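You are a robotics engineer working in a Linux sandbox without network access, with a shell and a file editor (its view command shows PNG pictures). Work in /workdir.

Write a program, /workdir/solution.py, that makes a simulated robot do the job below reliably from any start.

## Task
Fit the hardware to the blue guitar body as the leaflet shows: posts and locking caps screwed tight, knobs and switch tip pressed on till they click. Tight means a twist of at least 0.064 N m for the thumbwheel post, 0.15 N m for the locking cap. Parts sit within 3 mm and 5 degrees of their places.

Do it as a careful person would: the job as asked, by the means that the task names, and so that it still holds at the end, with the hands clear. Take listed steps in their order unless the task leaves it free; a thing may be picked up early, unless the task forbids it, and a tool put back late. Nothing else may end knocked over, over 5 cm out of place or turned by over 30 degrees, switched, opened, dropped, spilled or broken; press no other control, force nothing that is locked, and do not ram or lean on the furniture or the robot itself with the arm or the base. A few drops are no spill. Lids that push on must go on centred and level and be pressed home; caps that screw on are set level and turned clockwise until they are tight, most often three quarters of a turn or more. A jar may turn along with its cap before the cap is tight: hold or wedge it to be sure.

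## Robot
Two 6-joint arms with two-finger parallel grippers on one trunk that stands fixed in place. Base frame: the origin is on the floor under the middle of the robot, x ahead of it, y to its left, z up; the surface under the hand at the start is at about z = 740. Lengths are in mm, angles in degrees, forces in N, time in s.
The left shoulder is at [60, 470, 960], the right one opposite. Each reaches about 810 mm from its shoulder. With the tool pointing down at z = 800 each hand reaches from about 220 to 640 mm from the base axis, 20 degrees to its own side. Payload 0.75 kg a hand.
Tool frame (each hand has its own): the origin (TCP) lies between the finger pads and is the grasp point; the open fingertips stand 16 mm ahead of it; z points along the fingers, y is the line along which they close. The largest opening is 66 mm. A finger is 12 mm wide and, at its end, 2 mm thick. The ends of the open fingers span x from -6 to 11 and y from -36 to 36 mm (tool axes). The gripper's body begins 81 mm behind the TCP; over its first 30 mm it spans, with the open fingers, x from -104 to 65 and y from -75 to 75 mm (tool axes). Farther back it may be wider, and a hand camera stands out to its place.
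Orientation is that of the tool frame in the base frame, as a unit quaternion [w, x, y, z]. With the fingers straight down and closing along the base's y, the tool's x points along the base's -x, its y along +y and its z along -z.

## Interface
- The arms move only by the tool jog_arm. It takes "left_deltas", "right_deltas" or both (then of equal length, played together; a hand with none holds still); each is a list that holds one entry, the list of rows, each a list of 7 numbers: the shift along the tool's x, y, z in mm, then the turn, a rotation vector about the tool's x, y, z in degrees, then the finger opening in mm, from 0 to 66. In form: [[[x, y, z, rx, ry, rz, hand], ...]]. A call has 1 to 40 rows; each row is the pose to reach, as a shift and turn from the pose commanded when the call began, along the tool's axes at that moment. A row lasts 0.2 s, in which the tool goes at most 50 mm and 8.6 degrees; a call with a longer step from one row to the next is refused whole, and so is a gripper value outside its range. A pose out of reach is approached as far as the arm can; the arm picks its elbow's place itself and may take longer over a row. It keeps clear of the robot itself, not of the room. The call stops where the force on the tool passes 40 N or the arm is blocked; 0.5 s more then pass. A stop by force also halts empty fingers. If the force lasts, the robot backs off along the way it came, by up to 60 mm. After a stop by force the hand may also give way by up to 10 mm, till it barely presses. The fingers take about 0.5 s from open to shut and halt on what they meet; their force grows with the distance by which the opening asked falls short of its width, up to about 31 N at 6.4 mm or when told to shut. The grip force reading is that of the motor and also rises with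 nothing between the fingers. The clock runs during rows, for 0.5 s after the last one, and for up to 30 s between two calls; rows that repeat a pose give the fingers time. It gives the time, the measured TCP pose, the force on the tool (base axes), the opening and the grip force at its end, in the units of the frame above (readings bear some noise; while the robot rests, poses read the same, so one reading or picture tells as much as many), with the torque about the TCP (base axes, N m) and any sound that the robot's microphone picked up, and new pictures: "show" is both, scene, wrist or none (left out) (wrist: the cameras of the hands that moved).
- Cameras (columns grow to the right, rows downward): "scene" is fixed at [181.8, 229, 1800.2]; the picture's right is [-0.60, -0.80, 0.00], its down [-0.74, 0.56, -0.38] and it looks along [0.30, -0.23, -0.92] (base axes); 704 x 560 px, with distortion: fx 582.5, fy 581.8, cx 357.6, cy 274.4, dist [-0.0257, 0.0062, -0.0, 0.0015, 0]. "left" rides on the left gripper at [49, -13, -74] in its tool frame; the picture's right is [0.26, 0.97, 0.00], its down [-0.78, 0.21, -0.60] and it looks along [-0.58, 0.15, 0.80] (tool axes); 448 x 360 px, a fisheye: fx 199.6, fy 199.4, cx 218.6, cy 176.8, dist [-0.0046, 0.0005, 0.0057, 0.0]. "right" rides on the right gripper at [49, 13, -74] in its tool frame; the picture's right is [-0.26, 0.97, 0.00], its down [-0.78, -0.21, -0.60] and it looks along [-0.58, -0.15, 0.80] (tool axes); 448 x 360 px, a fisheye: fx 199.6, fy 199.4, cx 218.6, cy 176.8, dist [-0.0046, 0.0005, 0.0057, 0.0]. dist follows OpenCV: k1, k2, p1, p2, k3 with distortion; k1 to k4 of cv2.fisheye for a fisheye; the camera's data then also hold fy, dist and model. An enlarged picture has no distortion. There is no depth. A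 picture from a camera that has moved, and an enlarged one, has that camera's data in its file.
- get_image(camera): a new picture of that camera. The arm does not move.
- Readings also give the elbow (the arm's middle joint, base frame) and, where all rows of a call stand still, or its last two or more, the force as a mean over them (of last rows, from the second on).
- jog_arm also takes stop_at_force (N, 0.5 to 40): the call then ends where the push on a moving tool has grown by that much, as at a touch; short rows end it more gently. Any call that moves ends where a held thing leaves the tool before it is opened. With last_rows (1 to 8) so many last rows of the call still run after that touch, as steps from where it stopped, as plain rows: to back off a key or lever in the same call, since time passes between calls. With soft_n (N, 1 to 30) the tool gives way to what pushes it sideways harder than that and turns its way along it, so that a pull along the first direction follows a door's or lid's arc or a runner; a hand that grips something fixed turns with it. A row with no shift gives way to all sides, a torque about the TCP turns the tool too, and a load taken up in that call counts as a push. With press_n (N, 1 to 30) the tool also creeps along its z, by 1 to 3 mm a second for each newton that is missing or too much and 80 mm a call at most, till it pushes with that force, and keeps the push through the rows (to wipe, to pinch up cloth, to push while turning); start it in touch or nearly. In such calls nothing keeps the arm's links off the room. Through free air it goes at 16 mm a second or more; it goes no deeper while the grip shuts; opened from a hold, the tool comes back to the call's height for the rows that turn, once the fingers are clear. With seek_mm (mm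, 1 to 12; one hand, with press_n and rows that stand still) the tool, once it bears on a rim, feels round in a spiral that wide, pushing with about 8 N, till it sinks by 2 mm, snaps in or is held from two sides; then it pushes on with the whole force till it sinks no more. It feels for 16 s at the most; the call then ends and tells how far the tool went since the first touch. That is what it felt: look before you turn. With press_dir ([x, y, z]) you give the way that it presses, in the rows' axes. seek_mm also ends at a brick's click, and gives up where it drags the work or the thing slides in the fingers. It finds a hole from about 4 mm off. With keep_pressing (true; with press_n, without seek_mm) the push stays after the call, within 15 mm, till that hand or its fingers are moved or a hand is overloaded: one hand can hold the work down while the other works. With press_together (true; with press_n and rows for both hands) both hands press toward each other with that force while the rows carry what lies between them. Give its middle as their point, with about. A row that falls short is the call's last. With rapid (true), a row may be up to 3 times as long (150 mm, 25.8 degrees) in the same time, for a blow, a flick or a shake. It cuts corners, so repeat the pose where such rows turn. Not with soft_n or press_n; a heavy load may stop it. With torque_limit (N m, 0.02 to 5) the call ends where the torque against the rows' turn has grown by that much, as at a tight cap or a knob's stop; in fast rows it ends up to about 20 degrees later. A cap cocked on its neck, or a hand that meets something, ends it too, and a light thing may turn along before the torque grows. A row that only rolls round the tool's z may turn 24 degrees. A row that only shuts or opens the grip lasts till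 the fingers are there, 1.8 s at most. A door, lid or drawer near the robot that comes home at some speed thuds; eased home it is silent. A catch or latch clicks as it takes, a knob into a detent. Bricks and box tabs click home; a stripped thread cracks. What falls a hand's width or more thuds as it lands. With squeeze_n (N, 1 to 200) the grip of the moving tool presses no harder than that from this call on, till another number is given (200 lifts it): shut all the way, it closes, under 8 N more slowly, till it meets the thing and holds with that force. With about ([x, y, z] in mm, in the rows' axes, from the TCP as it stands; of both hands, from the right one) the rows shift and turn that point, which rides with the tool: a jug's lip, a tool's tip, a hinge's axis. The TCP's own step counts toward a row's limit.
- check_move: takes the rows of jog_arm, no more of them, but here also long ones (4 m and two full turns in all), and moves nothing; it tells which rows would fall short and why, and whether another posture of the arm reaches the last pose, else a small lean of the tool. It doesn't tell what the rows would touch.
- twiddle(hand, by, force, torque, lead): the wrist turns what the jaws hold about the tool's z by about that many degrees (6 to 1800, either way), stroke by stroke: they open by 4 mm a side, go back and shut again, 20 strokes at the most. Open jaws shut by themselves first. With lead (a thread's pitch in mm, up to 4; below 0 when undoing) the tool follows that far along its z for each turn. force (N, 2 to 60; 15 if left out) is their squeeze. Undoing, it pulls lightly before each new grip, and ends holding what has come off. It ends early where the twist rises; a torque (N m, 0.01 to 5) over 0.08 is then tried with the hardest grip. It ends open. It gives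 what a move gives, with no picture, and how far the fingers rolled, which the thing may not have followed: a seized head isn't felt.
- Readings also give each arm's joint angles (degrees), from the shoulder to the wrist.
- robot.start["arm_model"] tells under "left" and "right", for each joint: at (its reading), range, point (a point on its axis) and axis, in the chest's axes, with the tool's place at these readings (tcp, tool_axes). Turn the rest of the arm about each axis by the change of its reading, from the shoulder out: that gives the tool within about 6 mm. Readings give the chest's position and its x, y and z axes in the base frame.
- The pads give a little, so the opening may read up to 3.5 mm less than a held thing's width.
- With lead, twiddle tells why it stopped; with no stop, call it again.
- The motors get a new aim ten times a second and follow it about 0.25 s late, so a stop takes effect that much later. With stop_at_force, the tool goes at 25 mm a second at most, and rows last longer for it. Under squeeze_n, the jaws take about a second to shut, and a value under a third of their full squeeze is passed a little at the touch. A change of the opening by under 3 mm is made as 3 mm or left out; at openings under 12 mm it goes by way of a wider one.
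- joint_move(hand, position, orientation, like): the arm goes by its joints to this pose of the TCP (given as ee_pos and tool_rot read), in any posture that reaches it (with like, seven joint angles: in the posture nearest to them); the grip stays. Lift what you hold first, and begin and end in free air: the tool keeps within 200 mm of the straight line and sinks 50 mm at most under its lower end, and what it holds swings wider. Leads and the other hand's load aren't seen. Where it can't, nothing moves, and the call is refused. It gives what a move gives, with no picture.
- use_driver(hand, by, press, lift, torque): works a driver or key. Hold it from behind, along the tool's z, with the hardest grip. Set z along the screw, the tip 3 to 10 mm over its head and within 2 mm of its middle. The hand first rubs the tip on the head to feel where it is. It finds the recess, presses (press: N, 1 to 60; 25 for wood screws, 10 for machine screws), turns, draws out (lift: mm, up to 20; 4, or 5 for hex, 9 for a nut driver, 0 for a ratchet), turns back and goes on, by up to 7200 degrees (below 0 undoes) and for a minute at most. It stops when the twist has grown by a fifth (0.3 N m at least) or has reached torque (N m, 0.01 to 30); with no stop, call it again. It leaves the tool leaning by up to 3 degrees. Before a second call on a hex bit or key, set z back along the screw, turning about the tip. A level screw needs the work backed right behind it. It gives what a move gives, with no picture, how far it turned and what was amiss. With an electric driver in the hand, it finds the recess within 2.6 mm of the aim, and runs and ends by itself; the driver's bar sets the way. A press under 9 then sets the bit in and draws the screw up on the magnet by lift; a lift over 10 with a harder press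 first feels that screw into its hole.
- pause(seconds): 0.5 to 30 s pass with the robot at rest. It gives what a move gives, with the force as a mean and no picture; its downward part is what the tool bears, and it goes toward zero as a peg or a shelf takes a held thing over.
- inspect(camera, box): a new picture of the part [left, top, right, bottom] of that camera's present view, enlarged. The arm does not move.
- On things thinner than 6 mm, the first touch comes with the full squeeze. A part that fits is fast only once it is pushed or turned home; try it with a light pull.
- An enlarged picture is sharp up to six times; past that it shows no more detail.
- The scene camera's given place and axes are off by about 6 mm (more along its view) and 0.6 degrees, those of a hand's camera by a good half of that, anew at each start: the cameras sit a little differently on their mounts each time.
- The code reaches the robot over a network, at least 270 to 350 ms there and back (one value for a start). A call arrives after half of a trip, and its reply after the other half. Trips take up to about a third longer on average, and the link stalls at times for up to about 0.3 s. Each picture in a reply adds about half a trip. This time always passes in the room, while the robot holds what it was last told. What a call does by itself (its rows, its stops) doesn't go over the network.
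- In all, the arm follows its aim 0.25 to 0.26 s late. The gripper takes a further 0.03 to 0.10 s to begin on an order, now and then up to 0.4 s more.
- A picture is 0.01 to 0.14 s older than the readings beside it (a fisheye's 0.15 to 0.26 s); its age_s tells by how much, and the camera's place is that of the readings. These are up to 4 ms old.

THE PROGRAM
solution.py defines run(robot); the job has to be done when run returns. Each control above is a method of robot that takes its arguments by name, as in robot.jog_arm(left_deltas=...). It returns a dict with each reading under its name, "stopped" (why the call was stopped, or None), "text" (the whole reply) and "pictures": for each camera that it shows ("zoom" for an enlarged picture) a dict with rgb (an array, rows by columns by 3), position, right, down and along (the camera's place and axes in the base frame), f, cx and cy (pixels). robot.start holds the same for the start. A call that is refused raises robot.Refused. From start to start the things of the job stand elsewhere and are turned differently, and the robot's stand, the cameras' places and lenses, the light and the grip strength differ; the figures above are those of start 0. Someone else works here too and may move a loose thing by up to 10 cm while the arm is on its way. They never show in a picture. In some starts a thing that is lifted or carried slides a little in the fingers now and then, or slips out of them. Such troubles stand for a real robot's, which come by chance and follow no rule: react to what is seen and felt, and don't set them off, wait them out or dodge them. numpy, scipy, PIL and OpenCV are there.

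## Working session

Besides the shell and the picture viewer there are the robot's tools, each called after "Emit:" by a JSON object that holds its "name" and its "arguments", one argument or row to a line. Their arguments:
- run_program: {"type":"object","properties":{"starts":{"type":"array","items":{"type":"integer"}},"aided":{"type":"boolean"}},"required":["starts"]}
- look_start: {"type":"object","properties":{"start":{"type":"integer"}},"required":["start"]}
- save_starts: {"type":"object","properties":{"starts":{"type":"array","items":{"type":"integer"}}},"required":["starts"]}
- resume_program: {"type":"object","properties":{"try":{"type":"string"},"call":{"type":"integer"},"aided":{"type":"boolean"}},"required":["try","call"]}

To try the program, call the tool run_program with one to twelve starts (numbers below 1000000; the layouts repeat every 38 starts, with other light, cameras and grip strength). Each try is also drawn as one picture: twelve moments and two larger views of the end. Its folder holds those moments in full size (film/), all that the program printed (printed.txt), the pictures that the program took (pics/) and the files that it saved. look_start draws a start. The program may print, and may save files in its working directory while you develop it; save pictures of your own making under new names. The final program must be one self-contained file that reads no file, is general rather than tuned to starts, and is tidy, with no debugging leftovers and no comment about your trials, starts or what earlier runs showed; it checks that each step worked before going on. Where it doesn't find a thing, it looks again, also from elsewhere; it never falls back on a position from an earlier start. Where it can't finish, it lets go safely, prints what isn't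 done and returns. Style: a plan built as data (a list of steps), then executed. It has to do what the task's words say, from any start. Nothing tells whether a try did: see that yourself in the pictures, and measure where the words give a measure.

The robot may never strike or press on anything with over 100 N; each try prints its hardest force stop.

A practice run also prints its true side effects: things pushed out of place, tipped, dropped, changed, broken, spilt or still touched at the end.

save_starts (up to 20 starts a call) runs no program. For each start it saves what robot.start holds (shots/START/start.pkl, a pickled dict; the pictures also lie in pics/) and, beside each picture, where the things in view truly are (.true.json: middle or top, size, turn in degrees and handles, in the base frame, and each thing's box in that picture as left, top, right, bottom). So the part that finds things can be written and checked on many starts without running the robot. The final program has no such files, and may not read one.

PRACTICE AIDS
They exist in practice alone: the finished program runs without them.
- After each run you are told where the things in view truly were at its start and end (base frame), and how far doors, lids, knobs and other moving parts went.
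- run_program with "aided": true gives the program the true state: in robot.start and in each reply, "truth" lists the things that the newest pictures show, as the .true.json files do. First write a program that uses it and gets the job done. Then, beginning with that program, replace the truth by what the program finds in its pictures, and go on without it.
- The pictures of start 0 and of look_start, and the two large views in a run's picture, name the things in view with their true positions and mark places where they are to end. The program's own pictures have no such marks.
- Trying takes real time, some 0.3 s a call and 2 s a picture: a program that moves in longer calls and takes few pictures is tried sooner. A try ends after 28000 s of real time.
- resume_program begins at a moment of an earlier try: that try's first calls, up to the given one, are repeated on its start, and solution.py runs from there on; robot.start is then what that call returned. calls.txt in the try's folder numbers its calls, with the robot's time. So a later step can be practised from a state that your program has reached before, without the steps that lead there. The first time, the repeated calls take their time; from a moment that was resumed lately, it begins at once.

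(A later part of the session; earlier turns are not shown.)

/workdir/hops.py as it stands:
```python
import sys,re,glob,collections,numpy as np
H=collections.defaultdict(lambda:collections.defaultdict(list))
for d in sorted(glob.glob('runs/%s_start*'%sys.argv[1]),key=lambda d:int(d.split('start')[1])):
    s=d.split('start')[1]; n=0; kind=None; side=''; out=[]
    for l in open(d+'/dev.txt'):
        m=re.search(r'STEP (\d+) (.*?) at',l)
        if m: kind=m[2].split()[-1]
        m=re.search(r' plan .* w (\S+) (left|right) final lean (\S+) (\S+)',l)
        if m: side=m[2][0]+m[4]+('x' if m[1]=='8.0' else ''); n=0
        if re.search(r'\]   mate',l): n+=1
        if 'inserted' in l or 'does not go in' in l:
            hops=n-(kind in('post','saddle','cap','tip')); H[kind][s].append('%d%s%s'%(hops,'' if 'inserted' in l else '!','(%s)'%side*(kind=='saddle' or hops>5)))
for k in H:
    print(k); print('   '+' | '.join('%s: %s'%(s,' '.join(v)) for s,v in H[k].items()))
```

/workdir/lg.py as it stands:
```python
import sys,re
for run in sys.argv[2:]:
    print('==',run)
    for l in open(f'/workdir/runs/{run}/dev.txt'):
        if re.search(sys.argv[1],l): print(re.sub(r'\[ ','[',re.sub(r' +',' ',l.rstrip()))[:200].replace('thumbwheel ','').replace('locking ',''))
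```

Emit:
{"name": "run_program", "arguments": {
  "starts": [20,21,22,23,24,25,26,27,28,29,30,31],
  "aided": true
}}

```text
start 20: the program ran to its end; ended at 2783 s after 1281 calls; force stops 0; side effects: none; picture: runs/015_start20/film.png
truly, at the start (base frame, mm): black humbucker pickup middle [615.0, 394.0, 762.0], turned 63.0 degrees; pickup ring middle [422.0, 375.0, 752.0], turned -90.0 degrees; cream humbucker pickup middle [619.0, 292.0, 761.0], turned 142.0 degrees; pickup ring middle [452.0, 276.0, 752.0], turned 3.0 degrees; guitar bridge middle [519.0, -337.0, 755.0], turned 150.0 degrees; brass saddle middle [385.0, 329.0, 756.0], turned 151.0 degrees; brass saddle middle [350.0, 326.0, 756.0], turned -179.0 degrees; brass saddle middle [286.0, 260.0, 756.0], turned 139.0 degrees; brass saddle middle [284.0, 346.0, 756.0], turned 101.0 degrees; brass saddle middle [523.0, 274.0, 756.0], turned 102.0 degrees; brass saddle middle [345.0, 271.0, 756.0], turned 171.0 degrees; tailpiece middle [623.0, -222.0, 746.0], turned 1.0 degrees; thumbwheel post middle [290.0, -365.0, 760.0], turned 92.0 degrees; locking cap middle [626.0, -305.0, 746.0], turned 13.0 degrees; thumbwheel post middle [286.0, -317.0, 760.0], turned -23.0 degrees; locking cap middle [512.0, -448.0, 751.0], turned -18.0 degrees
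truly, at the end (base frame, mm): black humbucker pickup middle [440.0, -4.0, 790.0], turned 90.0 degrees; pickup ring middle [439.0, -91.0, 796.0], turned -90.0 degrees; cream humbucker pickup middle [440.0, -92.0, 790.0], turned -89.0 degrees; pickup ring middle [440.0, -4.0, 796.0], turned -90.0 degrees; guitar bridge middle [439.0, 40.0, 805.0], turned 90.0 degrees; brass saddle middle [445.0, 41.0, 812.0], turned -90.0 degrees; brass saddle middle [434.0, 40.0, 812.0], turned -90.0 degrees; brass saddle middle [424.0, 41.0, 812.0], turned 91.0 degrees; brass saddle middle [413.0, 40.0, 812.0], turned 90.0 degrees; brass saddle middle [466.0, 41.0, 812.0], turned -90.0 degrees; brass saddle middle [455.0, 41.0, 812.0], turned 90.0 degrees; tailpiece middle [439.0, 89.0, 801.0], turned 90.0 degrees; thumbwheel post middle [396.0, 40.0, 797.0], turned -86.0 degrees; locking cap middle [482.0, 89.0, 814.0], turned 36.0 degrees; thumbwheel post middle [482.0, 41.0, 797.0], turned -116.0 degrees; locking cap middle [396.0, 88.0, 814.0], turned 61.0 degrees
cream pickup at (0, -88): it is not where it was; looking again
saddle at (-5.25, 44): it does not go in; setting it aside
tailpiece at (0, 92): the fingers did not get hold of it; looking again
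tailpiece at (0, 92): the fingers did not get hold of it; looking again

start 21: the program ran to its end; ended at 2854 s after 1289 calls; force stops 0; side effects: none; picture: runs/015_start21/film.png
truly, at the start (base frame, mm): black humbucker pickup middle [597.0, 325.0, 762.0], turned -90.0 degrees; pickup ring middle [472.0, 325.0, 752.0], turned -90.0 degrees; cream humbucker pickup middle [654.0, 249.0, 762.0], turned -2.0 degrees; pickup ring middle [440.0, 216.0, 752.0], turned 114.0 degrees; guitar bridge middle [660.0, -335.0, 755.0], turned -92.0 degrees; brass saddle middle [436.0, 274.0, 756.0], turned 128.0 degrees; brass saddle middle [346.0, 183.0, 756.0], turned -106.0 degrees; brass saddle middle [386.0, 282.0, 756.0], turned -153.0 degrees; brass saddle middle [345.0, 241.0, 756.0], turned 108.0 degrees; brass saddle middle [339.0, 274.0, 756.0], turned -111.0 degrees; brass saddle middle [561.0, 228.0, 756.0], turned -99.0 degrees; tailpiece middle [587.0, -415.0, 755.0], turned -90.0 degrees; thumbwheel post middle [449.0, -375.0, 760.0], turned 154.0 degrees; locking cap middle [313.0, -363.0, 750.0], turned 88.0 degrees; thumbwheel post middle [607.0, -369.0, 760.0], turned -168.0 degrees; locking cap middle [358.0, -497.0, 751.0], turned 173.0 degrees
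truly, at the end (base frame, mm): black humbucker pickup middle [491.0, -54.0, 790.0], turned -90.0 degrees; pickup ring middle [491.0, -143.0, 796.0], turned 90.0 degrees; cream humbucker pickup middle [491.0, -143.0, 790.0], turned -90.0 degrees; pickup ring middle [491.0, -54.0, 796.0], turned -90.0 degrees; guitar bridge middle [490.0, -10.0, 805.0], turned -90.0 degrees; brass saddle middle [464.0, -11.0, 812.0], turned -88.0 degrees; brass saddle middle [506.0, -10.0, 812.0], turned 90.0 degrees; brass saddle middle [485.0, -11.0, 812.0], turned 90.0 degrees; brass saddle middle [495.0, -10.0, 812.0], turned -90.0 degrees; brass saddle middle [475.0, -11.0, 812.0], turned 90.0 degrees; brass saddle middle [516.0, -10.0, 812.0], turned -89.0 degrees; tailpiece middle [491.0, 38.0, 801.0], turned -90.0 degrees; thumbwheel post middle [533.0, -11.0, 797.0], turned -133.0 degrees; locking cap middle [533.0, 37.0, 814.0], turned -144.0 degrees; thumbwheel post middle [447.0, -11.0, 797.0], turned -100.0 degrees; locking cap middle [447.0, 37.0, 814.0], turned -41.0 degrees
cream pickup at (0, -88): the fingers did not get hold of it; looking again
thumbwheel post at (-43, 44): it does not go in; setting it aside

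start 22: the program ran to its end; ended at 2900 s after 1311 calls; force stops 0; side effects: none; picture: runs/015_start22/film.png
truly, at the start (base frame, mm): black humbucker pickup middle [505.0, 327.0, 762.0], turned 1.0 degrees; pickup ring middle [422.0, 325.0, 752.0], turned -90.0 degrees; cream humbucker pickup middle [636.0, 276.0, 753.0], turned -6.0 degrees; pickup ring middle [422.0, 230.0, 752.0], turned -90.0 degrees; guitar bridge middle [515.0, -330.0, 755.0], turned 82.0 degrees; brass saddle middle [344.0, 322.0, 756.0], turned 32.0 degrees; brass saddle middle [484.0, 193.0, 756.0], turned -179.0 degrees; brass saddle middle [345.0, 202.0, 756.0], turned -46.0 degrees; brass saddle middle [583.0, 259.0, 756.0], turned 103.0 degrees; brass saddle middle [504.0, 213.0, 756.0], turned -3.0 degrees; brass saddle middle [291.0, 211.0, 756.0], turned 131.0 degrees; tailpiece middle [615.0, -420.0, 755.0], turned 118.0 degrees; thumbwheel post middle [403.0, -329.0, 759.0], turned 160.0 degrees; locking cap middle [362.0, -293.0, 755.0], turned 14.0 degrees; thumbwheel post middle [494.0, -374.0, 760.0], turned 137.0 degrees; locking cap middle [337.0, -444.0, 755.0], turned -135.0 degrees
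truly, at the end (base frame, mm): black humbucker pickup middle [441.0, -50.0, 790.0], turned -90.0 degrees; pickup ring middle [441.0, -138.0, 796.0], turned 91.0 degrees; cream humbucker pickup middle [441.0, -138.0, 790.0], turned -89.0 degrees; pickup ring middle [441.0, -50.0, 796.0], turned 90.0 degrees; guitar bridge middle [440.0, -6.0, 805.0], turned -90.0 degrees; brass saddle middle [414.0, -6.0, 812.0], turned -90.0 degrees; brass saddle middle [466.0, -5.0, 812.0], turned 90.0 degrees; brass saddle middle [456.0, -6.0, 812.0], turned 90.0 degrees; brass saddle middle [424.0, -6.0, 812.0], turned 89.0 degrees; brass saddle middle [445.0, -6.0, 812.0], turned -90.0 degrees; brass saddle middle [435.0, -6.0, 812.0], turned -90.0 degrees; tailpiece middle [439.0, 42.0, 801.0], turned 90.0 degrees; thumbwheel post middle [483.0, -6.0, 797.0], turned -103.0 degrees; locking cap middle [483.0, 42.0, 814.0], turned -174.0 degrees; thumbwheel post middle [397.0, -6.0, 797.0], turned 168.0 degrees; locking cap middle [397.0, 42.0, 814.0], turned 101.0 degrees
cream pickup at (0, -88): it slipped out of the fingers; looking again
tailpiece at (0, 92): it is not where it was; looking again

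start 23: the program ran to its end; ended at 2809 s after 1262 calls; force stops 0; side effects: none; picture: runs/015_start23/film.png
truly, at the start (base frame, mm): black humbucker pickup middle [572.0, 275.0, 762.0], turned 41.0 degrees; pickup ring middle [446.0, 298.0, 752.0], turned 51.0 degrees; cream humbucker pickup middle [607.0, 160.0, 762.0], turned 111.0 degrees; pickup ring middle [388.0, 184.0, 752.0], turned 92.0 degrees; guitar bridge middle [649.0, -472.0, 746.0], turned -171.0 degrees; brass saddle middle [300.0, 238.0, 756.0], turned -141.0 degrees; brass saddle middle [534.0, 212.0, 756.0], turned -113.0 degrees; brass saddle middle [291.0, 286.0, 756.0], turned 88.0 degrees; brass saddle middle [348.0, 131.0, 756.0], turned -106.0 degrees; brass saddle middle [372.0, 296.0, 756.0], turned -64.0 degrees; tailpiece middle [544.0, -403.0, 755.0], turned -7.0 degrees; thumbwheel post middle [320.0, -470.0, 760.0], turned 78.0 degrees; locking cap middle [261.0, -400.0, 746.0], turned -12.0 degrees; thumbwheel post middle [624.0, -304.0, 751.0], turned -31.0 degrees; locking cap middle [457.0, -517.0, 755.0], turned 25.0 degrees; black control knob middle [477.0, -362.0, 757.0], turned 166.0 degrees
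truly, at the end (base frame, mm): black humbucker pickup middle [441.0, -107.0, 790.0], turned 90.0 degrees; pickup ring middle [441.0, -195.0, 796.0], turned -90.0 degrees; cream humbucker pickup middle [441.0, -195.0, 790.0], turned -90.0 degrees; pickup ring middle [441.0, -107.0, 796.0], turned -89.0 degrees; guitar bridge middle [440.0, -64.0, 805.0], turned -90.0 degrees; brass saddle middle [435.0, -63.0, 812.0], turned 90.0 degrees; brass saddle middle [446.0, -63.0, 812.0], turned -89.0 degrees; brass saddle middle [425.0, -63.0, 812.0], turned -89.0 degrees; brass saddle middle [456.0, -63.0, 812.0], turned 91.0 degrees; brass saddle middle [414.0, -64.0, 812.0], turned 90.0 degrees; brass saddle middle [466.0, -63.0, 812.0], turned -90.0 degrees; tailpiece middle [440.0, -15.0, 801.0], turned 90.0 degrees; thumbwheel post middle [397.0, -64.0, 797.0], turned 139.0 degrees; locking cap middle [483.0, -16.0, 814.0], turned -142.0 degrees; thumbwheel post middle [483.0, -64.0, 797.0], turned 157.0 degrees; locking cap middle [397.0, -16.0, 814.0], turned 55.0 degrees

start 24: the program ran to its end; ended at 3694 s after 1595 calls; force stops 0; side effects: none; picture: runs/015_start24/film.png
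truly, at the start (base frame, mm): black humbucker pickup middle [678.0, 382.0, 762.0], turned -63.0 degrees; pickup ring middle [567.0, 380.0, 752.0], turned 175.0 degrees; cream humbucker pickup middle [701.0, 292.0, 762.0], turned 122.0 degrees; pickup ring middle [503.0, 251.0, 752.0], turned 8.0 degrees; guitar bridge middle [680.0, -290.0, 755.0], turned 164.0 degrees; brass saddle middle [458.0, 338.0, 756.0], turned 50.0 degrees; brass saddle middle [447.0, 236.0, 756.0], turned -36.0 degrees; brass saddle middle [553.0, 267.0, 756.0], turned 17.0 degrees; brass saddle middle [387.0, 267.0, 756.0], turned 72.0 degrees; brass saddle middle [461.0, 398.0, 756.0], turned -159.0 degrees; brass saddle middle [677.0, 239.0, 756.0], turned -54.0 degrees; tailpiece middle [637.0, -365.0, 755.0], turned -90.0 degrees; thumbwheel post middle [360.0, -300.0, 751.0], turned 92.0 degrees; locking cap middle [489.0, -377.0, 755.0], turned 124.0 degrees; thumbwheel post middle [426.0, -254.0, 760.0], turned 78.0 degrees; locking cap middle [358.0, -241.0, 746.0], turned -118.0 degrees
truly, at the end (base frame, mm): black humbucker pickup middle [543.0, -6.0, 790.0], turned -90.0 degrees; pickup ring middle [541.0, -94.0, 796.0], turned 90.0 degrees; cream humbucker pickup middle [542.0, -94.0, 790.0], turned -90.0 degrees; pickup ring middle [543.0, -6.0, 796.0], turned 90.0 degrees; guitar bridge middle [542.0, 38.0, 805.0], turned -90.0 degrees; brass saddle middle [537.0, 38.0, 812.0], turned -91.0 degrees; brass saddle middle [514.0, 38.0, 814.0], turned 90.0 degrees; brass saddle middle [569.0, 38.0, 812.0], turned 90.0 degrees; brass saddle middle [548.0, 38.0, 812.0], turned -90.0 degrees; brass saddle middle [526.0, 38.0, 812.0], turned 90.0 degrees; brass saddle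 middle [558.0, 38.0, 812.0], turned -90.0 degrees; tailpiece middle [543.0, 86.0, 801.0], turned 89.0 degrees; thumbwheel post middle [499.0, 39.0, 797.0], turned -171.0 degrees; locking cap middle [499.0, 87.0, 814.0], turned 154.0 degrees; thumbwheel post middle [585.0, 38.0, 797.0], turned -128.0 degrees; locking cap middle [585.0, 86.0, 814.0], turned -90.0 degrees
saddle at (-26.25, 44): it is not on its place; looking again
FAILED 12 no saddle is to be seen
locking cap at (-43, 92): the fingers keep coming off it; looking again
ut
    part = self.advance(part, step)
  File "solution.py", line 2459, in advance
    if Rec.t > LIMIT: raise RuntimeError('late')
                      ^^^^^^^^^^^^^^^^^^^^^^^^^^
RuntimeError: late

start 25: the program ran to its end; ended at 2554 s after 1086 calls; force stops 0; side effects: none; picture: runs/015_start25/film.png
truly, at the start (base frame, mm): black humbucker pickup middle [597.0, 375.0, 762.0], turned -90.0 degrees; pickup ring middle [484.0, 345.0, 752.0], turned -133.0 degrees; cream humbucker pickup middle [587.0, 305.0, 762.0], turned 11.0 degrees; pickup ring middle [447.0, 244.0, 752.0], turned 92.0 degrees; guitar bridge middle [606.0, -285.0, 755.0], turned 135.0 degrees; brass saddle middle [333.0, 234.0, 756.0], turned 176.0 degrees; brass saddle middle [673.0, 309.0, 747.0], turned 12.0 degrees; brass saddle middle [401.0, 322.0, 756.0], turned -1.0 degrees; brass saddle middle [560.0, 251.0, 756.0], turned 93.0 degrees; brass saddle middle [675.0, 283.0, 747.0], turned -5.0 degrees; brass saddle middle [335.0, 311.0, 756.0], turned -91.0 degrees; tailpiece middle [587.0, -365.0, 755.0], turned -90.0 degrees; thumbwheel post middle [293.0, -300.0, 751.0], turned -62.0 degrees; locking cap middle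 [503.0, -248.0, 755.0], turned -79.0 degrees; thumbwheel post middle [395.0, -281.0, 760.0], turned 104.0 degrees; locking cap middle [346.0, -427.0, 755.0], turned -107.0 degrees
truly, at the end (base frame, mm): black humbucker pickup middle [491.0, -6.0, 790.0], turned -90.0 degrees; pickup ring middle [491.0, -94.0, 796.0], turned -90.0 degrees; cream humbucker pickup middle [491.0, -95.0, 790.0], turned -90.0 degrees; pickup ring middle [492.0, -6.0, 796.0], turned -90.0 degrees; guitar bridge middle [492.0, 37.0, 805.0], turned 90.0 degrees; brass saddle middle [508.0, 37.0, 812.0], turned 90.0 degrees; brass saddle middle [465.0, 37.0, 812.0], turned 89.0 degrees; brass saddle middle [497.0, 37.0, 812.0], turned -90.0 degrees; brass saddle middle [518.0, 38.0, 812.0], turned 90.0 degrees; brass saddle middle [476.0, 37.0, 812.0], turned 90.0 degrees; brass saddle middle [486.0, 37.0, 812.0], turned 89.0 degrees; tailpiece middle [492.0, 86.0, 801.0], turned 89.0 degrees; thumbwheel post middle [448.0, 38.0, 797.0], turned 113.0 degrees; locking cap middle [535.0, 85.0, 814.0], turned -148.0 degrees; thumbwheel post middle [534.0, 37.0, 797.0], turned -133.0 degrees; locking cap middle [449.0, 86.0, 814.0], turned 114.0 degrees
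saddle at (-26.25, 44): it slipped out of the fingers; looking again

start 26: the program ran to its end; ended at 2799 s after 1198 calls; force stops 0; side effects: none; picture: runs/015_start26/film.png
truly, at the start (base frame, mm): black humbucker pickup middle [523.0, 340.0, 762.0], turned -67.0 degrees; pickup ring middle [398.0, 349.0, 752.0], turned -69.0 degrees; cream humbucker pickup middle [573.0, 246.0, 762.0], turned 171.0 degrees; pickup ring middle [422.0, 230.0, 752.0], turned -90.0 degrees; guitar bridge middle [579.0, -323.0, 755.0], turned -71.0 degrees; brass saddle middle [303.0, 238.0, 756.0], turned 63.0 degrees; brass saddle middle [463.0, 276.0, 756.0], turned -163.0 degrees; brass saddle middle [333.0, 269.0, 756.0], turned -42.0 degrees; brass saddle middle [287.0, 208.0, 756.0], turned 148.0 degrees; brass saddle middle [355.0, 235.0, 756.0], turned -75.0 degrees; brass saddle middle [286.0, 312.0, 756.0], turned -147.0 degrees; tailpiece middle [537.0, -415.0, 755.0], turned -90.0 degrees; thumbwheel post middle [552.0, -375.0, 760.0], turned -143.0 degrees; locking cap middle [258.0, -248.0, 750.0], turned 90.0 degrees; thumbwheel post middle [380.0, -317.0, 760.0], turned -2.0 degrees; locking cap middle [597.0, -460.0, 755.0], turned 65.0 degrees
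truly, at the end (base frame, mm): black humbucker pickup middle [442.0, -58.0, 790.0], turned -90.0 degrees; pickup ring middle [442.0, -146.0, 796.0], turned 90.0 degrees; cream humbucker pickup middle [442.0, -146.0, 790.0], turned 90.0 degrees; pickup ring middle [442.0, -58.0, 796.0], turned -90.0 degrees; guitar bridge middle [443.0, -13.0, 805.0], turned -90.0 degrees; brass saddle middle [427.0, -13.0, 812.0], turned -91.0 degrees; brass saddle middle [448.0, -13.0, 812.0], turned 90.0 degrees; brass saddle middle [438.0, -13.0, 812.0], turned 89.0 degrees; brass saddle middle [459.0, -13.0, 812.0], turned -90.0 degrees; brass saddle middle [469.0, -13.0, 812.0], turned 90.0 degrees; brass saddle middle [417.0, -13.0, 812.0], turned 90.0 degrees; tailpiece middle [444.0, 35.0, 801.0], turned 89.0 degrees; thumbwheel post middle [400.0, -13.0, 797.0], turned 137.0 degrees; locking cap middle [486.0, 34.0, 814.0], turned -74.0 degrees; thumbwheel post middle [486.0, -14.0, 797.0], turned -107.0 degrees; locking cap middle [400.0, 35.0, 814.0], turned 105.0 degrees
cream pickup at (0, -88): it is not where it was; looking again
cream pickup at (0, -88): it is not where it was; looking again
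cream pickup at (0, -88): it is not where it was; looking again
thumbwheel post at (-43, 44): it is not where it was; looking again
tailpiece at (0, 92): it slipped out of the fingers; looking again
tailpiece at (0, 92): it cannot be put on as it is held; setting it aside

start 27: the program ran to its end; ended at 2956 s after 1344 calls; force stops 0; side effects: none; picture: runs/015_start27/film.png
truly, at the start (base frame, mm): black humbucker pickup middle [521.0, 232.0, 762.0], turned -69.0 degrees; pickup ring middle [398.0, 245.0, 752.0], turned 110.0 degrees; cream humbucker pickup middle [564.0, 98.0, 762.0], turned 70.0 degrees; pickup ring middle [422.0, 130.0, 752.0], turned -90.0 degrees; guitar bridge middle [564.0, -444.0, 755.0], turned 51.0 degrees; brass saddle middle [432.0, 188.0, 756.0], turned 165.0 degrees; brass saddle middle [456.0, 84.0, 756.0], turned 117.0 degrees; brass saddle middle [358.0, 110.0, 756.0], turned 153.0 degrees; brass saddle middle [487.0, 169.0, 756.0], turned 178.0 degrees; brass saddle middle [362.0, 87.0, 756.0], turned 39.0 degrees; brass saddle middle [532.0, 166.0, 756.0], turned -74.0 degrees; tailpiece middle [537.0, -515.0, 755.0], turned -90.0 degrees; thumbwheel post middle [287.0, -399.0, 760.0], turned 59.0 degrees; locking cap middle [402.0, -470.0, 755.0], turned 66.0 degrees; thumbwheel post middle [285.0, -509.0, 760.0], turned 19.0 degrees; locking cap middle [388.0, -561.0, 755.0], turned -1.0 degrees
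truly, at the end (base frame, mm): black humbucker pickup middle [521.0, 232.0, 762.0], turned -69.0 degrees; pickup ring middle [398.0, 245.0, 752.0], turned 110.0 degrees; cream humbucker pickup middle [441.0, -243.0, 790.0], turned -90.0 degrees; pickup ring middle [441.0, -244.0, 796.0], turned 90.0 degrees; guitar bridge middle [441.0, -112.0, 805.0], turned 90.0 degrees; brass saddle middle [425.0, -112.0, 812.0], turned -90.0 degrees; brass saddle middle [467.0, -112.0, 812.0], turned 90.0 degrees; brass saddle middle [446.0, -112.0, 812.0], turned 90.0 degrees; brass saddle middle [435.0, -112.0, 812.0], turned -89.0 degrees; brass saddle middle [456.0, -112.0, 812.0], turned 91.0 degrees; brass saddle middle [414.0, -112.0, 812.0], turned 91.0 degrees; tailpiece middle [440.0, -64.0, 801.0], turned -90.0 degrees; thumbwheel post middle [484.0, -112.0, 797.0], turned -123.0 degrees; locking cap middle [483.0, -64.0, 814.0], turned -171.0 degrees; thumbwheel post middle [398.0, -112.0, 797.0], turned 138.0 degrees; locking cap middle [397.0, -64.0, 814.0], turned 33.0 degrees
FAILED 0 no black pickup is to be seen
cream pickup at (0, -88): it is not where it was; looking again
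cream pickup at (0, -88): it is not where it was; looking again

start 28: the program ran to its end; ended at 2607 s after 1106 calls; force stops 0; side effects: none; picture: runs/015_start28/film.png
truly, at the start (base frame, mm): black humbucker pickup middle [686.0, 334.0, 759.0], turned 101.0 degrees; pickup ring middle [426.0, 380.0, 752.0], turned 176.0 degrees; cream humbucker pickup middle [494.0, 364.0, 762.0], turned -175.0 degrees; pickup ring middle [523.0, 262.0, 752.0], turned 142.0 degrees; guitar bridge middle [587.0, -275.0, 755.0], turned -90.0 degrees; brass saddle middle [408.0, 285.0, 756.0], turned -24.0 degrees; brass saddle middle [345.0, 272.0, 756.0], turned -58.0 degrees; brass saddle middle [398.0, 240.0, 756.0], turned 65.0 degrees; brass saddle middle [537.0, 394.0, 756.0], turned -87.0 degrees; brass saddle middle [588.0, 305.0, 756.0], turned 85.0 degrees; brass saddle middle [611.0, 302.0, 756.0], turned -48.0 degrees; tailpiece middle [530.0, -361.0, 755.0], turned -175.0 degrees; thumbwheel post middle [647.0, -366.0, 760.0], turned 133.0 degrees; thumbwheel post middle [691.0, -349.0, 751.0], turned -170.0 degrees; locking cap middle [661.0, -429.0, 755.0], turned -85.0 degrees; black control knob middle [377.0, -287.0, 757.0], turned -102.0 degrees
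truly, at the end (base frame, mm): black humbucker pickup middle [491.0, -5.0, 790.0], turned 90.0 degrees; pickup ring middle [491.0, -93.0, 796.0], turned -90.0 degrees; cream humbucker pickup middle [491.0, -93.0, 790.0], turned -90.0 degrees; pickup ring middle [491.0, -5.0, 796.0], turned -90.0 degrees; guitar bridge middle [491.0, 39.0, 805.0], turned -90.0 degrees; brass saddle middle [508.0, 39.0, 812.0], turned -90.0 degrees; brass saddle middle [486.0, 39.0, 812.0], turned 90.0 degrees; brass saddle middle [518.0, 39.0, 812.0], turned -90.0 degrees; brass saddle middle [465.0, 39.0, 812.0], turned 89.0 degrees; brass saddle middle [497.0, 39.0, 812.0], turned 91.0 degrees; brass saddle middle [476.0, 39.0, 812.0], turned -90.0 degrees; tailpiece middle [491.0, 87.0, 801.0], turned -90.0 degrees; thumbwheel post middle [534.0, 39.0, 797.0], turned -141.0 degrees; locking cap middle [534.0, 87.0, 814.0], turned 66.0 degrees; thumbwheel post middle [448.0, 39.0, 797.0], turned -118.0 degrees; locking cap middle [448.0, 87.0, 814.0], turned -16.0 degrees
thumbwheel post at (43, 44): it is not where it was; looking again

start 29: the program ran to its end; ended at 2432 s after 1009 calls; force stops 0; side effects: none; picture: runs/015_start29/film.png
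truly, at the start (base frame, mm): black humbucker pickup middle [639.0, 396.0, 759.0], turned -81.0 degrees; pickup ring middle [387.0, 387.0, 752.0], turned -70.0 degrees; cream humbucker pickup middle [626.0, 310.0, 759.0], turned -5.0 degrees; pickup ring middle [480.0, 251.0, 752.0], turned 130.0 degrees; guitar bridge middle [483.0, -378.0, 755.0], turned -104.0 degrees; brass saddle middle [491.0, 355.0, 756.0], turned -5.0 degrees; brass saddle middle [296.0, 358.0, 756.0], turned -59.0 degrees; brass saddle middle [302.0, 386.0, 756.0], turned 94.0 degrees; brass saddle middle [560.0, 301.0, 756.0], turned 149.0 degrees; brass saddle middle [445.0, 324.0, 756.0], turned 32.0 degrees; tailpiece middle [574.0, -354.0, 755.0], turned -11.0 degrees; thumbwheel post middle [305.0, -242.0, 760.0], turned -16.0 degrees; locking cap middle [679.0, -333.0, 746.0], turned -92.0 degrees; thumbwheel post middle [314.0, -347.0, 760.0], turned 55.0 degrees; locking cap middle [458.0, -433.0, 755.0], turned 25.0 degrees; black control knob middle [380.0, -378.0, 757.0], turned 162.0 degrees
truly, at the end (base frame, mm): black humbucker pickup middle [441.0, -3.0, 790.0], turned -90.0 degrees; pickup ring middle [442.0, -91.0, 796.0], turned -90.0 degrees; cream humbucker pickup middle [442.0, -91.0, 790.0], turned 90.0 degrees; pickup ring middle [441.0, -3.0, 796.0], turned -90.0 degrees; guitar bridge middle [441.0, 41.0, 805.0], turned 90.0 degrees; brass saddle middle [435.0, 41.0, 812.0], turned -89.0 degrees; brass saddle middle [425.0, 41.0, 812.0], turned -90.0 degrees; brass saddle middle [414.0, 41.0, 812.0], turned 92.0 degrees; brass saddle middle [456.0, 41.0, 812.0], turned -91.0 degrees; brass saddle middle [446.0, 41.0, 812.0], turned -90.0 degrees; brass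 saddle middle [467.0, 41.0, 812.0], turned 90.0 degrees; tailpiece middle [440.0, 90.0, 801.0], turned 90.0 degrees; thumbwheel post middle [484.0, 41.0, 797.0], turned -120.0 degrees; locking cap middle [484.0, 89.0, 814.0], turned -61.0 degrees; thumbwheel post middle [398.0, 41.0, 797.0], turned -86.0 degrees; locking cap middle [398.0, 89.0, 814.0], turned -141.0 degrees
black pickup at (0, 0): it slipped out of the fingers; looking again
cream pickup at (0, -88): it is not where it was; looking again
cream pickup at (0, -88): it is not where it was; looking again

start 30: the program ran to its end; ended at 2596 s after 1072 calls; force stops 0; side effects: none; picture: runs/015_start30/film.png
truly, at the start (base frame, mm): black humbucker pickup middle [597.0, 375.0, 762.0], turned -90.0 degrees; pickup ring middle [464.0, 373.0, 752.0], turned 111.0 degrees; cream humbucker pickup middle [615.0, 312.0, 762.0], turned -69.0 degrees; pickup ring middle [507.0, 282.0, 752.0], turned -100.0 degrees; guitar bridge middle [587.0, -275.0, 755.0], turned -90.0 degrees; brass saddle middle [575.0, 231.0, 756.0], turned -127.0 degrees; brass saddle middle [343.0, 245.0, 756.0], turned 106.0 degrees; brass saddle middle [451.0, 234.0, 756.0], turned 120.0 degrees; brass saddle middle [637.0, 238.0, 756.0], turned -18.0 degrees; brass saddle middle [682.0, 232.0, 747.0], turned 125.0 degrees; brass saddle middle [532.0, 341.0, 756.0], turned 79.0 degrees; tailpiece middle [435.0, -368.0, 755.0], turned -47.0 degrees; thumbwheel post middle [477.0, -263.0, 767.0], turned -90.0 degrees; locking cap middle [522.0, -312.0, 755.0], turned -50.0 degrees; thumbwheel post middle [610.0, -328.0, 760.0], turned 167.0 degrees; locking cap middle [432.0, -450.0, 746.0],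 turned -105.0 degrees
truly, at the end (base frame, mm): black humbucker pickup middle [491.0, -3.0, 790.0], turned -90.0 degrees; pickup ring middle [492.0, -91.0, 796.0], turned 89.0 degrees; cream humbucker pickup middle [491.0, -92.0, 790.0], turned 90.0 degrees; pickup ring middle [491.0, -4.0, 796.0], turned 91.0 degrees; guitar bridge middle [492.0, 41.0, 805.0], turned -90.0 degrees; brass saddle middle [508.0, 41.0, 812.0], turned -90.0 degrees; brass saddle middle [497.0, 41.0, 812.0], turned -90.0 degrees; brass saddle middle [518.0, 41.0, 812.0], turned -90.0 degrees; brass saddle middle [487.0, 40.0, 812.0], turned -90.0 degrees; brass saddle middle [476.0, 41.0, 812.0], turned 90.0 degrees; brass saddle middle [465.0, 41.0, 812.0], turned -91.0 degrees; tailpiece middle [492.0, 88.0, 801.0], turned 89.0 degrees; thumbwheel post middle [449.0, 40.0, 797.0], turned 99.0 degrees; locking cap middle [535.0, 88.0, 814.0], turned -124.0 degrees; thumbwheel post middle [535.0, 40.0, 797.0], turned -109.0 degrees; locking cap middle [449.0, 88.0, 814.0], turned -161.0 degrees
thumbwheel post at (43, 44): the fingers did not get hold of it; looking again
switch tip at (78, -144): it is not where it was; looking again

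start 31: the program ran to its end; ended at 2668 s after 1151 calls; force stops 0; side effects: none; picture: runs/015_start31/film.png
truly, at the start (base frame, mm): black humbucker pickup middle [624.0, 348.0, 760.0], turned 59.0 degrees; pickup ring middle [422.0, 325.0, 752.0], turned -90.0 degrees; cream humbucker pickup middle [594.0, 235.0, 762.0], turned 82.0 degrees; pickup ring middle [409.0, 186.0, 752.0], turned -101.0 degrees; guitar bridge middle [624.0, -367.0, 753.0], turned -132.0 degrees; brass saddle middle [521.0, 288.0, 756.0], turned 147.0 degrees; brass saddle middle [295.0, 182.0, 756.0], turned -119.0 degrees; brass saddle middle [338.0, 188.0, 756.0], turned -48.0 degrees; brass saddle middle [295.0, 338.0, 756.0], turned -177.0 degrees; brass saddle middle [443.0, 261.0, 756.0], turned 52.0 degrees; brass saddle middle [361.0, 259.0, 756.0], turned -164.0 degrees; tailpiece middle [506.0, -383.0, 755.0], turned -89.0 degrees; thumbwheel post middle [529.0, -428.0, 760.0], turned -32.0 degrees; locking cap middle [332.0, -413.0, 755.0], turned 177.0 degrees; thumbwheel post middle [403.0, -368.0, 760.0], turned -173.0 degrees; locking cap middle [263.0, -214.0, 750.0], turned 135.0 degrees
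truly, at the end (base frame, mm): black humbucker pickup middle [441.0, -55.0, 790.0], turned 90.0 degrees; pickup ring middle [441.0, -143.0, 796.0], turned 90.0 degrees; cream humbucker pickup middle [441.0, -143.0, 790.0], turned -90.0 degrees; pickup ring middle [441.0, -55.0, 796.0], turned -90.0 degrees; guitar bridge middle [441.0, -11.0, 805.0], turned -90.0 degrees; brass saddle middle [436.0, -11.0, 812.0], turned -90.0 degrees; brass saddle middle [467.0, -11.0, 812.0], turned -90.0 degrees; brass saddle middle [414.0, -11.0, 812.0], turned -90.0 degrees; brass saddle middle [425.0, -11.0, 812.0], turned 90.0 degrees; brass saddle middle [457.0, -11.0, 812.0], turned -90.0 degrees; brass saddle middle [446.0, -11.0, 812.0], turned 90.0 degrees; tailpiece middle [441.0, 37.0, 801.0], turned 90.0 degrees; thumbwheel post middle [398.0, -11.0, 797.0], turned 179.0 degrees; locking cap middle [398.0, 37.0, 814.0], turned 72.0 degrees; thumbwheel post middle [484.0, -11.0, 797.0], turned -141.0 degrees; locking cap middle [484.0, 37.0, 814.0], turned 15.0 degrees
black pickup at (0, 0): it is not where it was; looking again
saddle at (-26.25, 44): it is not where it was; looking again
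```

```bash
cd /workdir; cp -r s s_015; for d in runs/015_start*; do echo $d $(grep CHECK $d/dev.txt | sed 's/.*CHECK //; s/True/T/; s/False/F/' | tr '\n' ' ') '|' $(grep DONE $d/dev.txt | sed 's/.*DONE //; s/ s$//; s/ /:/' | tr '\n' ' ' | cut -c1-200); done; python3 hops.py 015; python3 lg.py 'STOPPED (?!.*torque)|REFRAME' $(ls runs | grep ^015) | cut -c1-200
```

```text
runs/015_start20 T T T T | 0:59 1:126 2:43 3:77 4:299 5:303 6:55 7:75 8:45 9:94 10:266 11:56 12:82 13:170 14:336 15:282 16:81 17:65 18:70 19:55
runs/015_start21 F T T T | 0:44 1:115 2:79 3:88 4:396 5:464 6:50 7:140 8:46 9:55 10:49 11:48 12:52 13:64 14:386 15:334 16:64 17:76 18:75 19:80
runs/015_start22 T T T T | 0:49 1:150 2:90 3:89 4:464 5:427 6:54 7:74 8:50 9:45 10:50 11:54 12:40 13:91 14:388 15:331 16:72 17:53 18:69 19:113
runs/015_start23 T T T T | 0:93 1:97 2:92 3:75 4:402 5:313 6:46 7:103 8:88 9:80 10:85 11:64 12:154 13:57 14:407 15:278 16:60 17:53 18:57 19:52
runs/015_start24 F T T T | 0:60 1:89 2:42 3:85 4:431 5:358 6:93 7:58 8:100 9:59 10:50 11:60 13:93 14:426 15:643 16:102 17:117 : try: _carry(self, step); say('DONE', k, '%.0f s' % (Rec.t - t))
runs/015_start25 T T T T | 0:59 1:86 2:50 3:66 4:320 5:342 6:95 7:57 8:46 9:54 10:46 11:95 12:159 13:95 14:314 15:266 16:60 17:73 18:70 19:50
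runs/015_start26 F T T T | 0:67 1:213 2:54 3:73 4:395 5:369 6:51 7:93 8:75 9:47 10:54 11:68 12:51 13:117 14:360 15:286 16:69 17:56 18:66 19:80
runs/015_start27 T T T T | 1:138 3:81 4:326 5:252 6:42 7:85 8:100 9:53 10:146 11:90 12:100 13:52 14:399 15:286 16:59 17:52 18:114 19:47
runs/015_start28 T T T T | 0:156 1:82 2:51 3:73 4:338 5:375 6:50 7:54 8:41 9:68 10:48 11:44 12:62 13:92 14:348 15:265 16:69 17:72 18:106 19:74
runs/015_start29 T T T T | 0:93 1:138 2:53 3:75 4:302 5:285 6:58 7:49 8:50 9:53 10:38 11:98 12:59 13:92 14:292 15:291 16:64 17:63 18:76 19:53
runs/015_start30 F T F F | 0:46 1:75 2:49 3:71 4:379 5:337 6:45 7:55 8:59 9:54 10:74 11:80 12:49 13:84 14:353 15:277 16:76 17:107 18:94 19:83
runs/015_start31 T T T T | 0:98 1:78 2:40 3:91 4:413 5:294 6:64 7:54 8:99 9:75 10:57 11:53 12:192 13:54 14:316 15:293 16:62 17:56 18:70 19:58
pickup
   20: 1 1 | 21: 1 1 | 22: 1 1 | 23: 1 1 | 24: 1 1 | 25: 2 1 | 26: 2 1 | 27: 1 | 28: 1 1 | 29: 1 1 | 30: 1 1 | 31: 2 1
ring
   20: 1 1 | 21: 1 1 | 22: 4 1 | 23: 1 1 | 24: 1 1 | 25: 1 1 | 26: 1 1 | 27: 1 | 28: 1 1 | 29: 1 1 | 30: 1 1 | 31: 1 1
post
   20: 1 6(r53) | 21: 1 17!(r-60) 1 | 22: 1 1 | 23: 1 1 | 24: 4 1 | 25: 1 1 | 26: 1 1 | 27: 1 1 | 28: 1 2 | 29: 2 1 | 30: 1 1 | 31: 2 1
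bridge
   20: 1 | 21: 1 | 22: 1 | 23: 1 | 24: 1 | 25: 5 | 26: 2 | 27: 1 | 28: 1 | 29: 2 | 30: 1 | 31: 2
saddle
   20: 3(l-8x) 1(l-8) 5(l0) 17!(l0) 2(l0) 2(l0) 4(l0) | 21: 7(l-38x) 1(l-30) 1(l-30) 1(l-30) 1(l-30) 1(l-23) | 22: 2(l-23x) 1(l-23) 1(l-15) 1(l-23) 2(l-15) 1(l-8) | 23: 4(l-45) 1(r-8) 1(r15) 1(r15) 2(l-45) 9(l-30) | 24: 1(l-38) 2(l-30) 2(l-30) 1(l-30) 2(l-23) 1(l-23) | 25: 1(l-30x) 1(l-23) 1(l-23) 1(l-23) 2(l-15) 1(l-8) | 26: 4(l-23x) 3(l-23) 1(l-23) 1(l-23) 2(l-15) 1(l-15) | 27: 1(r8x) 2(r-8) 1(r23) 6(r-8) 1(r-8) 1(r-8) | 28: 1(l-23) 1(l-23) 3(l15) 1(l-23) 1(l-15) 2(l-8) | 29: 1(l15x) 1(l-8) 1(l-8) 1(l0) 5(l0) 1(l0) | 30: 1(l-23) 1(l-23) 1(l-15) 1(l-15) 1(l-15) 1(l-8) | 31: 1(l-23x) 5(l-23) 3(l-23) 1(l-23) 2(l-15) 1(l-15)
tailpiece
   20: 1 | 21: 2 | 22: 2 | 23: 1 | 24: 1 | 25: 1 | 26: 1 | 27: 1 | 28: 1 | 29: 1 | 30: 1 | 31: 1
cap
   20: 1 1 | 21: 2 1 | 22: 1 1 | 23: 4 1 | 24: 1 15(r-45) 3 | 25: 1 1 | 26: 2 1 | 27: 1 1 | 28: 1 1 | 29: 1 1 | 30: 1 1 | 31: 4 2
knob
   20: 2 1 1 | 21: 1 1 1 | 22: 2 1 1 | 23: 1 1 1 | 24: 4 5 | 25: 1 1 1 | 26: 1 1 1 | 27: 1 1 3 | 28: 1 2 4 | 29: 1 1 1 | 30: 1 1 1 | 31: 1 1 1
tip
   20: 1 | 21: 1 | 22: 1 | 23: 1 | 25: 1 | 26: 1 | 27: 1 | 28: 1 | 29: 1 | 30: 1 | 31: 1
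== 015_start20
== 015_start21
== 015_start22
[116 256] STOPPED stopped in row 11 (right hand): the held thing left the tool; the commanded pose is now the measured one
[354 779] REFRAME [2.33 -3.1 0. 0. 0. -0.85]
[926 1992] REFRAME [-2.66 0.21 0. 0. 0. -1.29]
[1034 2283] REFRAME [1.47 0.22 0. 0. 0. 1.43]
== 015_start23
== 015_start24
== 015_start25
[652 1489] STOPPED stopped in row 4 (left hand): the held thing left the tool; the commanded pose is now the measured one
== 015_start26
[779 1779] STOPPED stopped in row 6 (right hand): the held thing left the tool; the commanded pose is now the measured one
== 015_start27
== 015_start28
== 015_start29
[72 170] STOPPED stopped in row 6 (left hand): the held thing left the tool; the commanded pose is now the measured one
== 015_start30
== 015_start31
```

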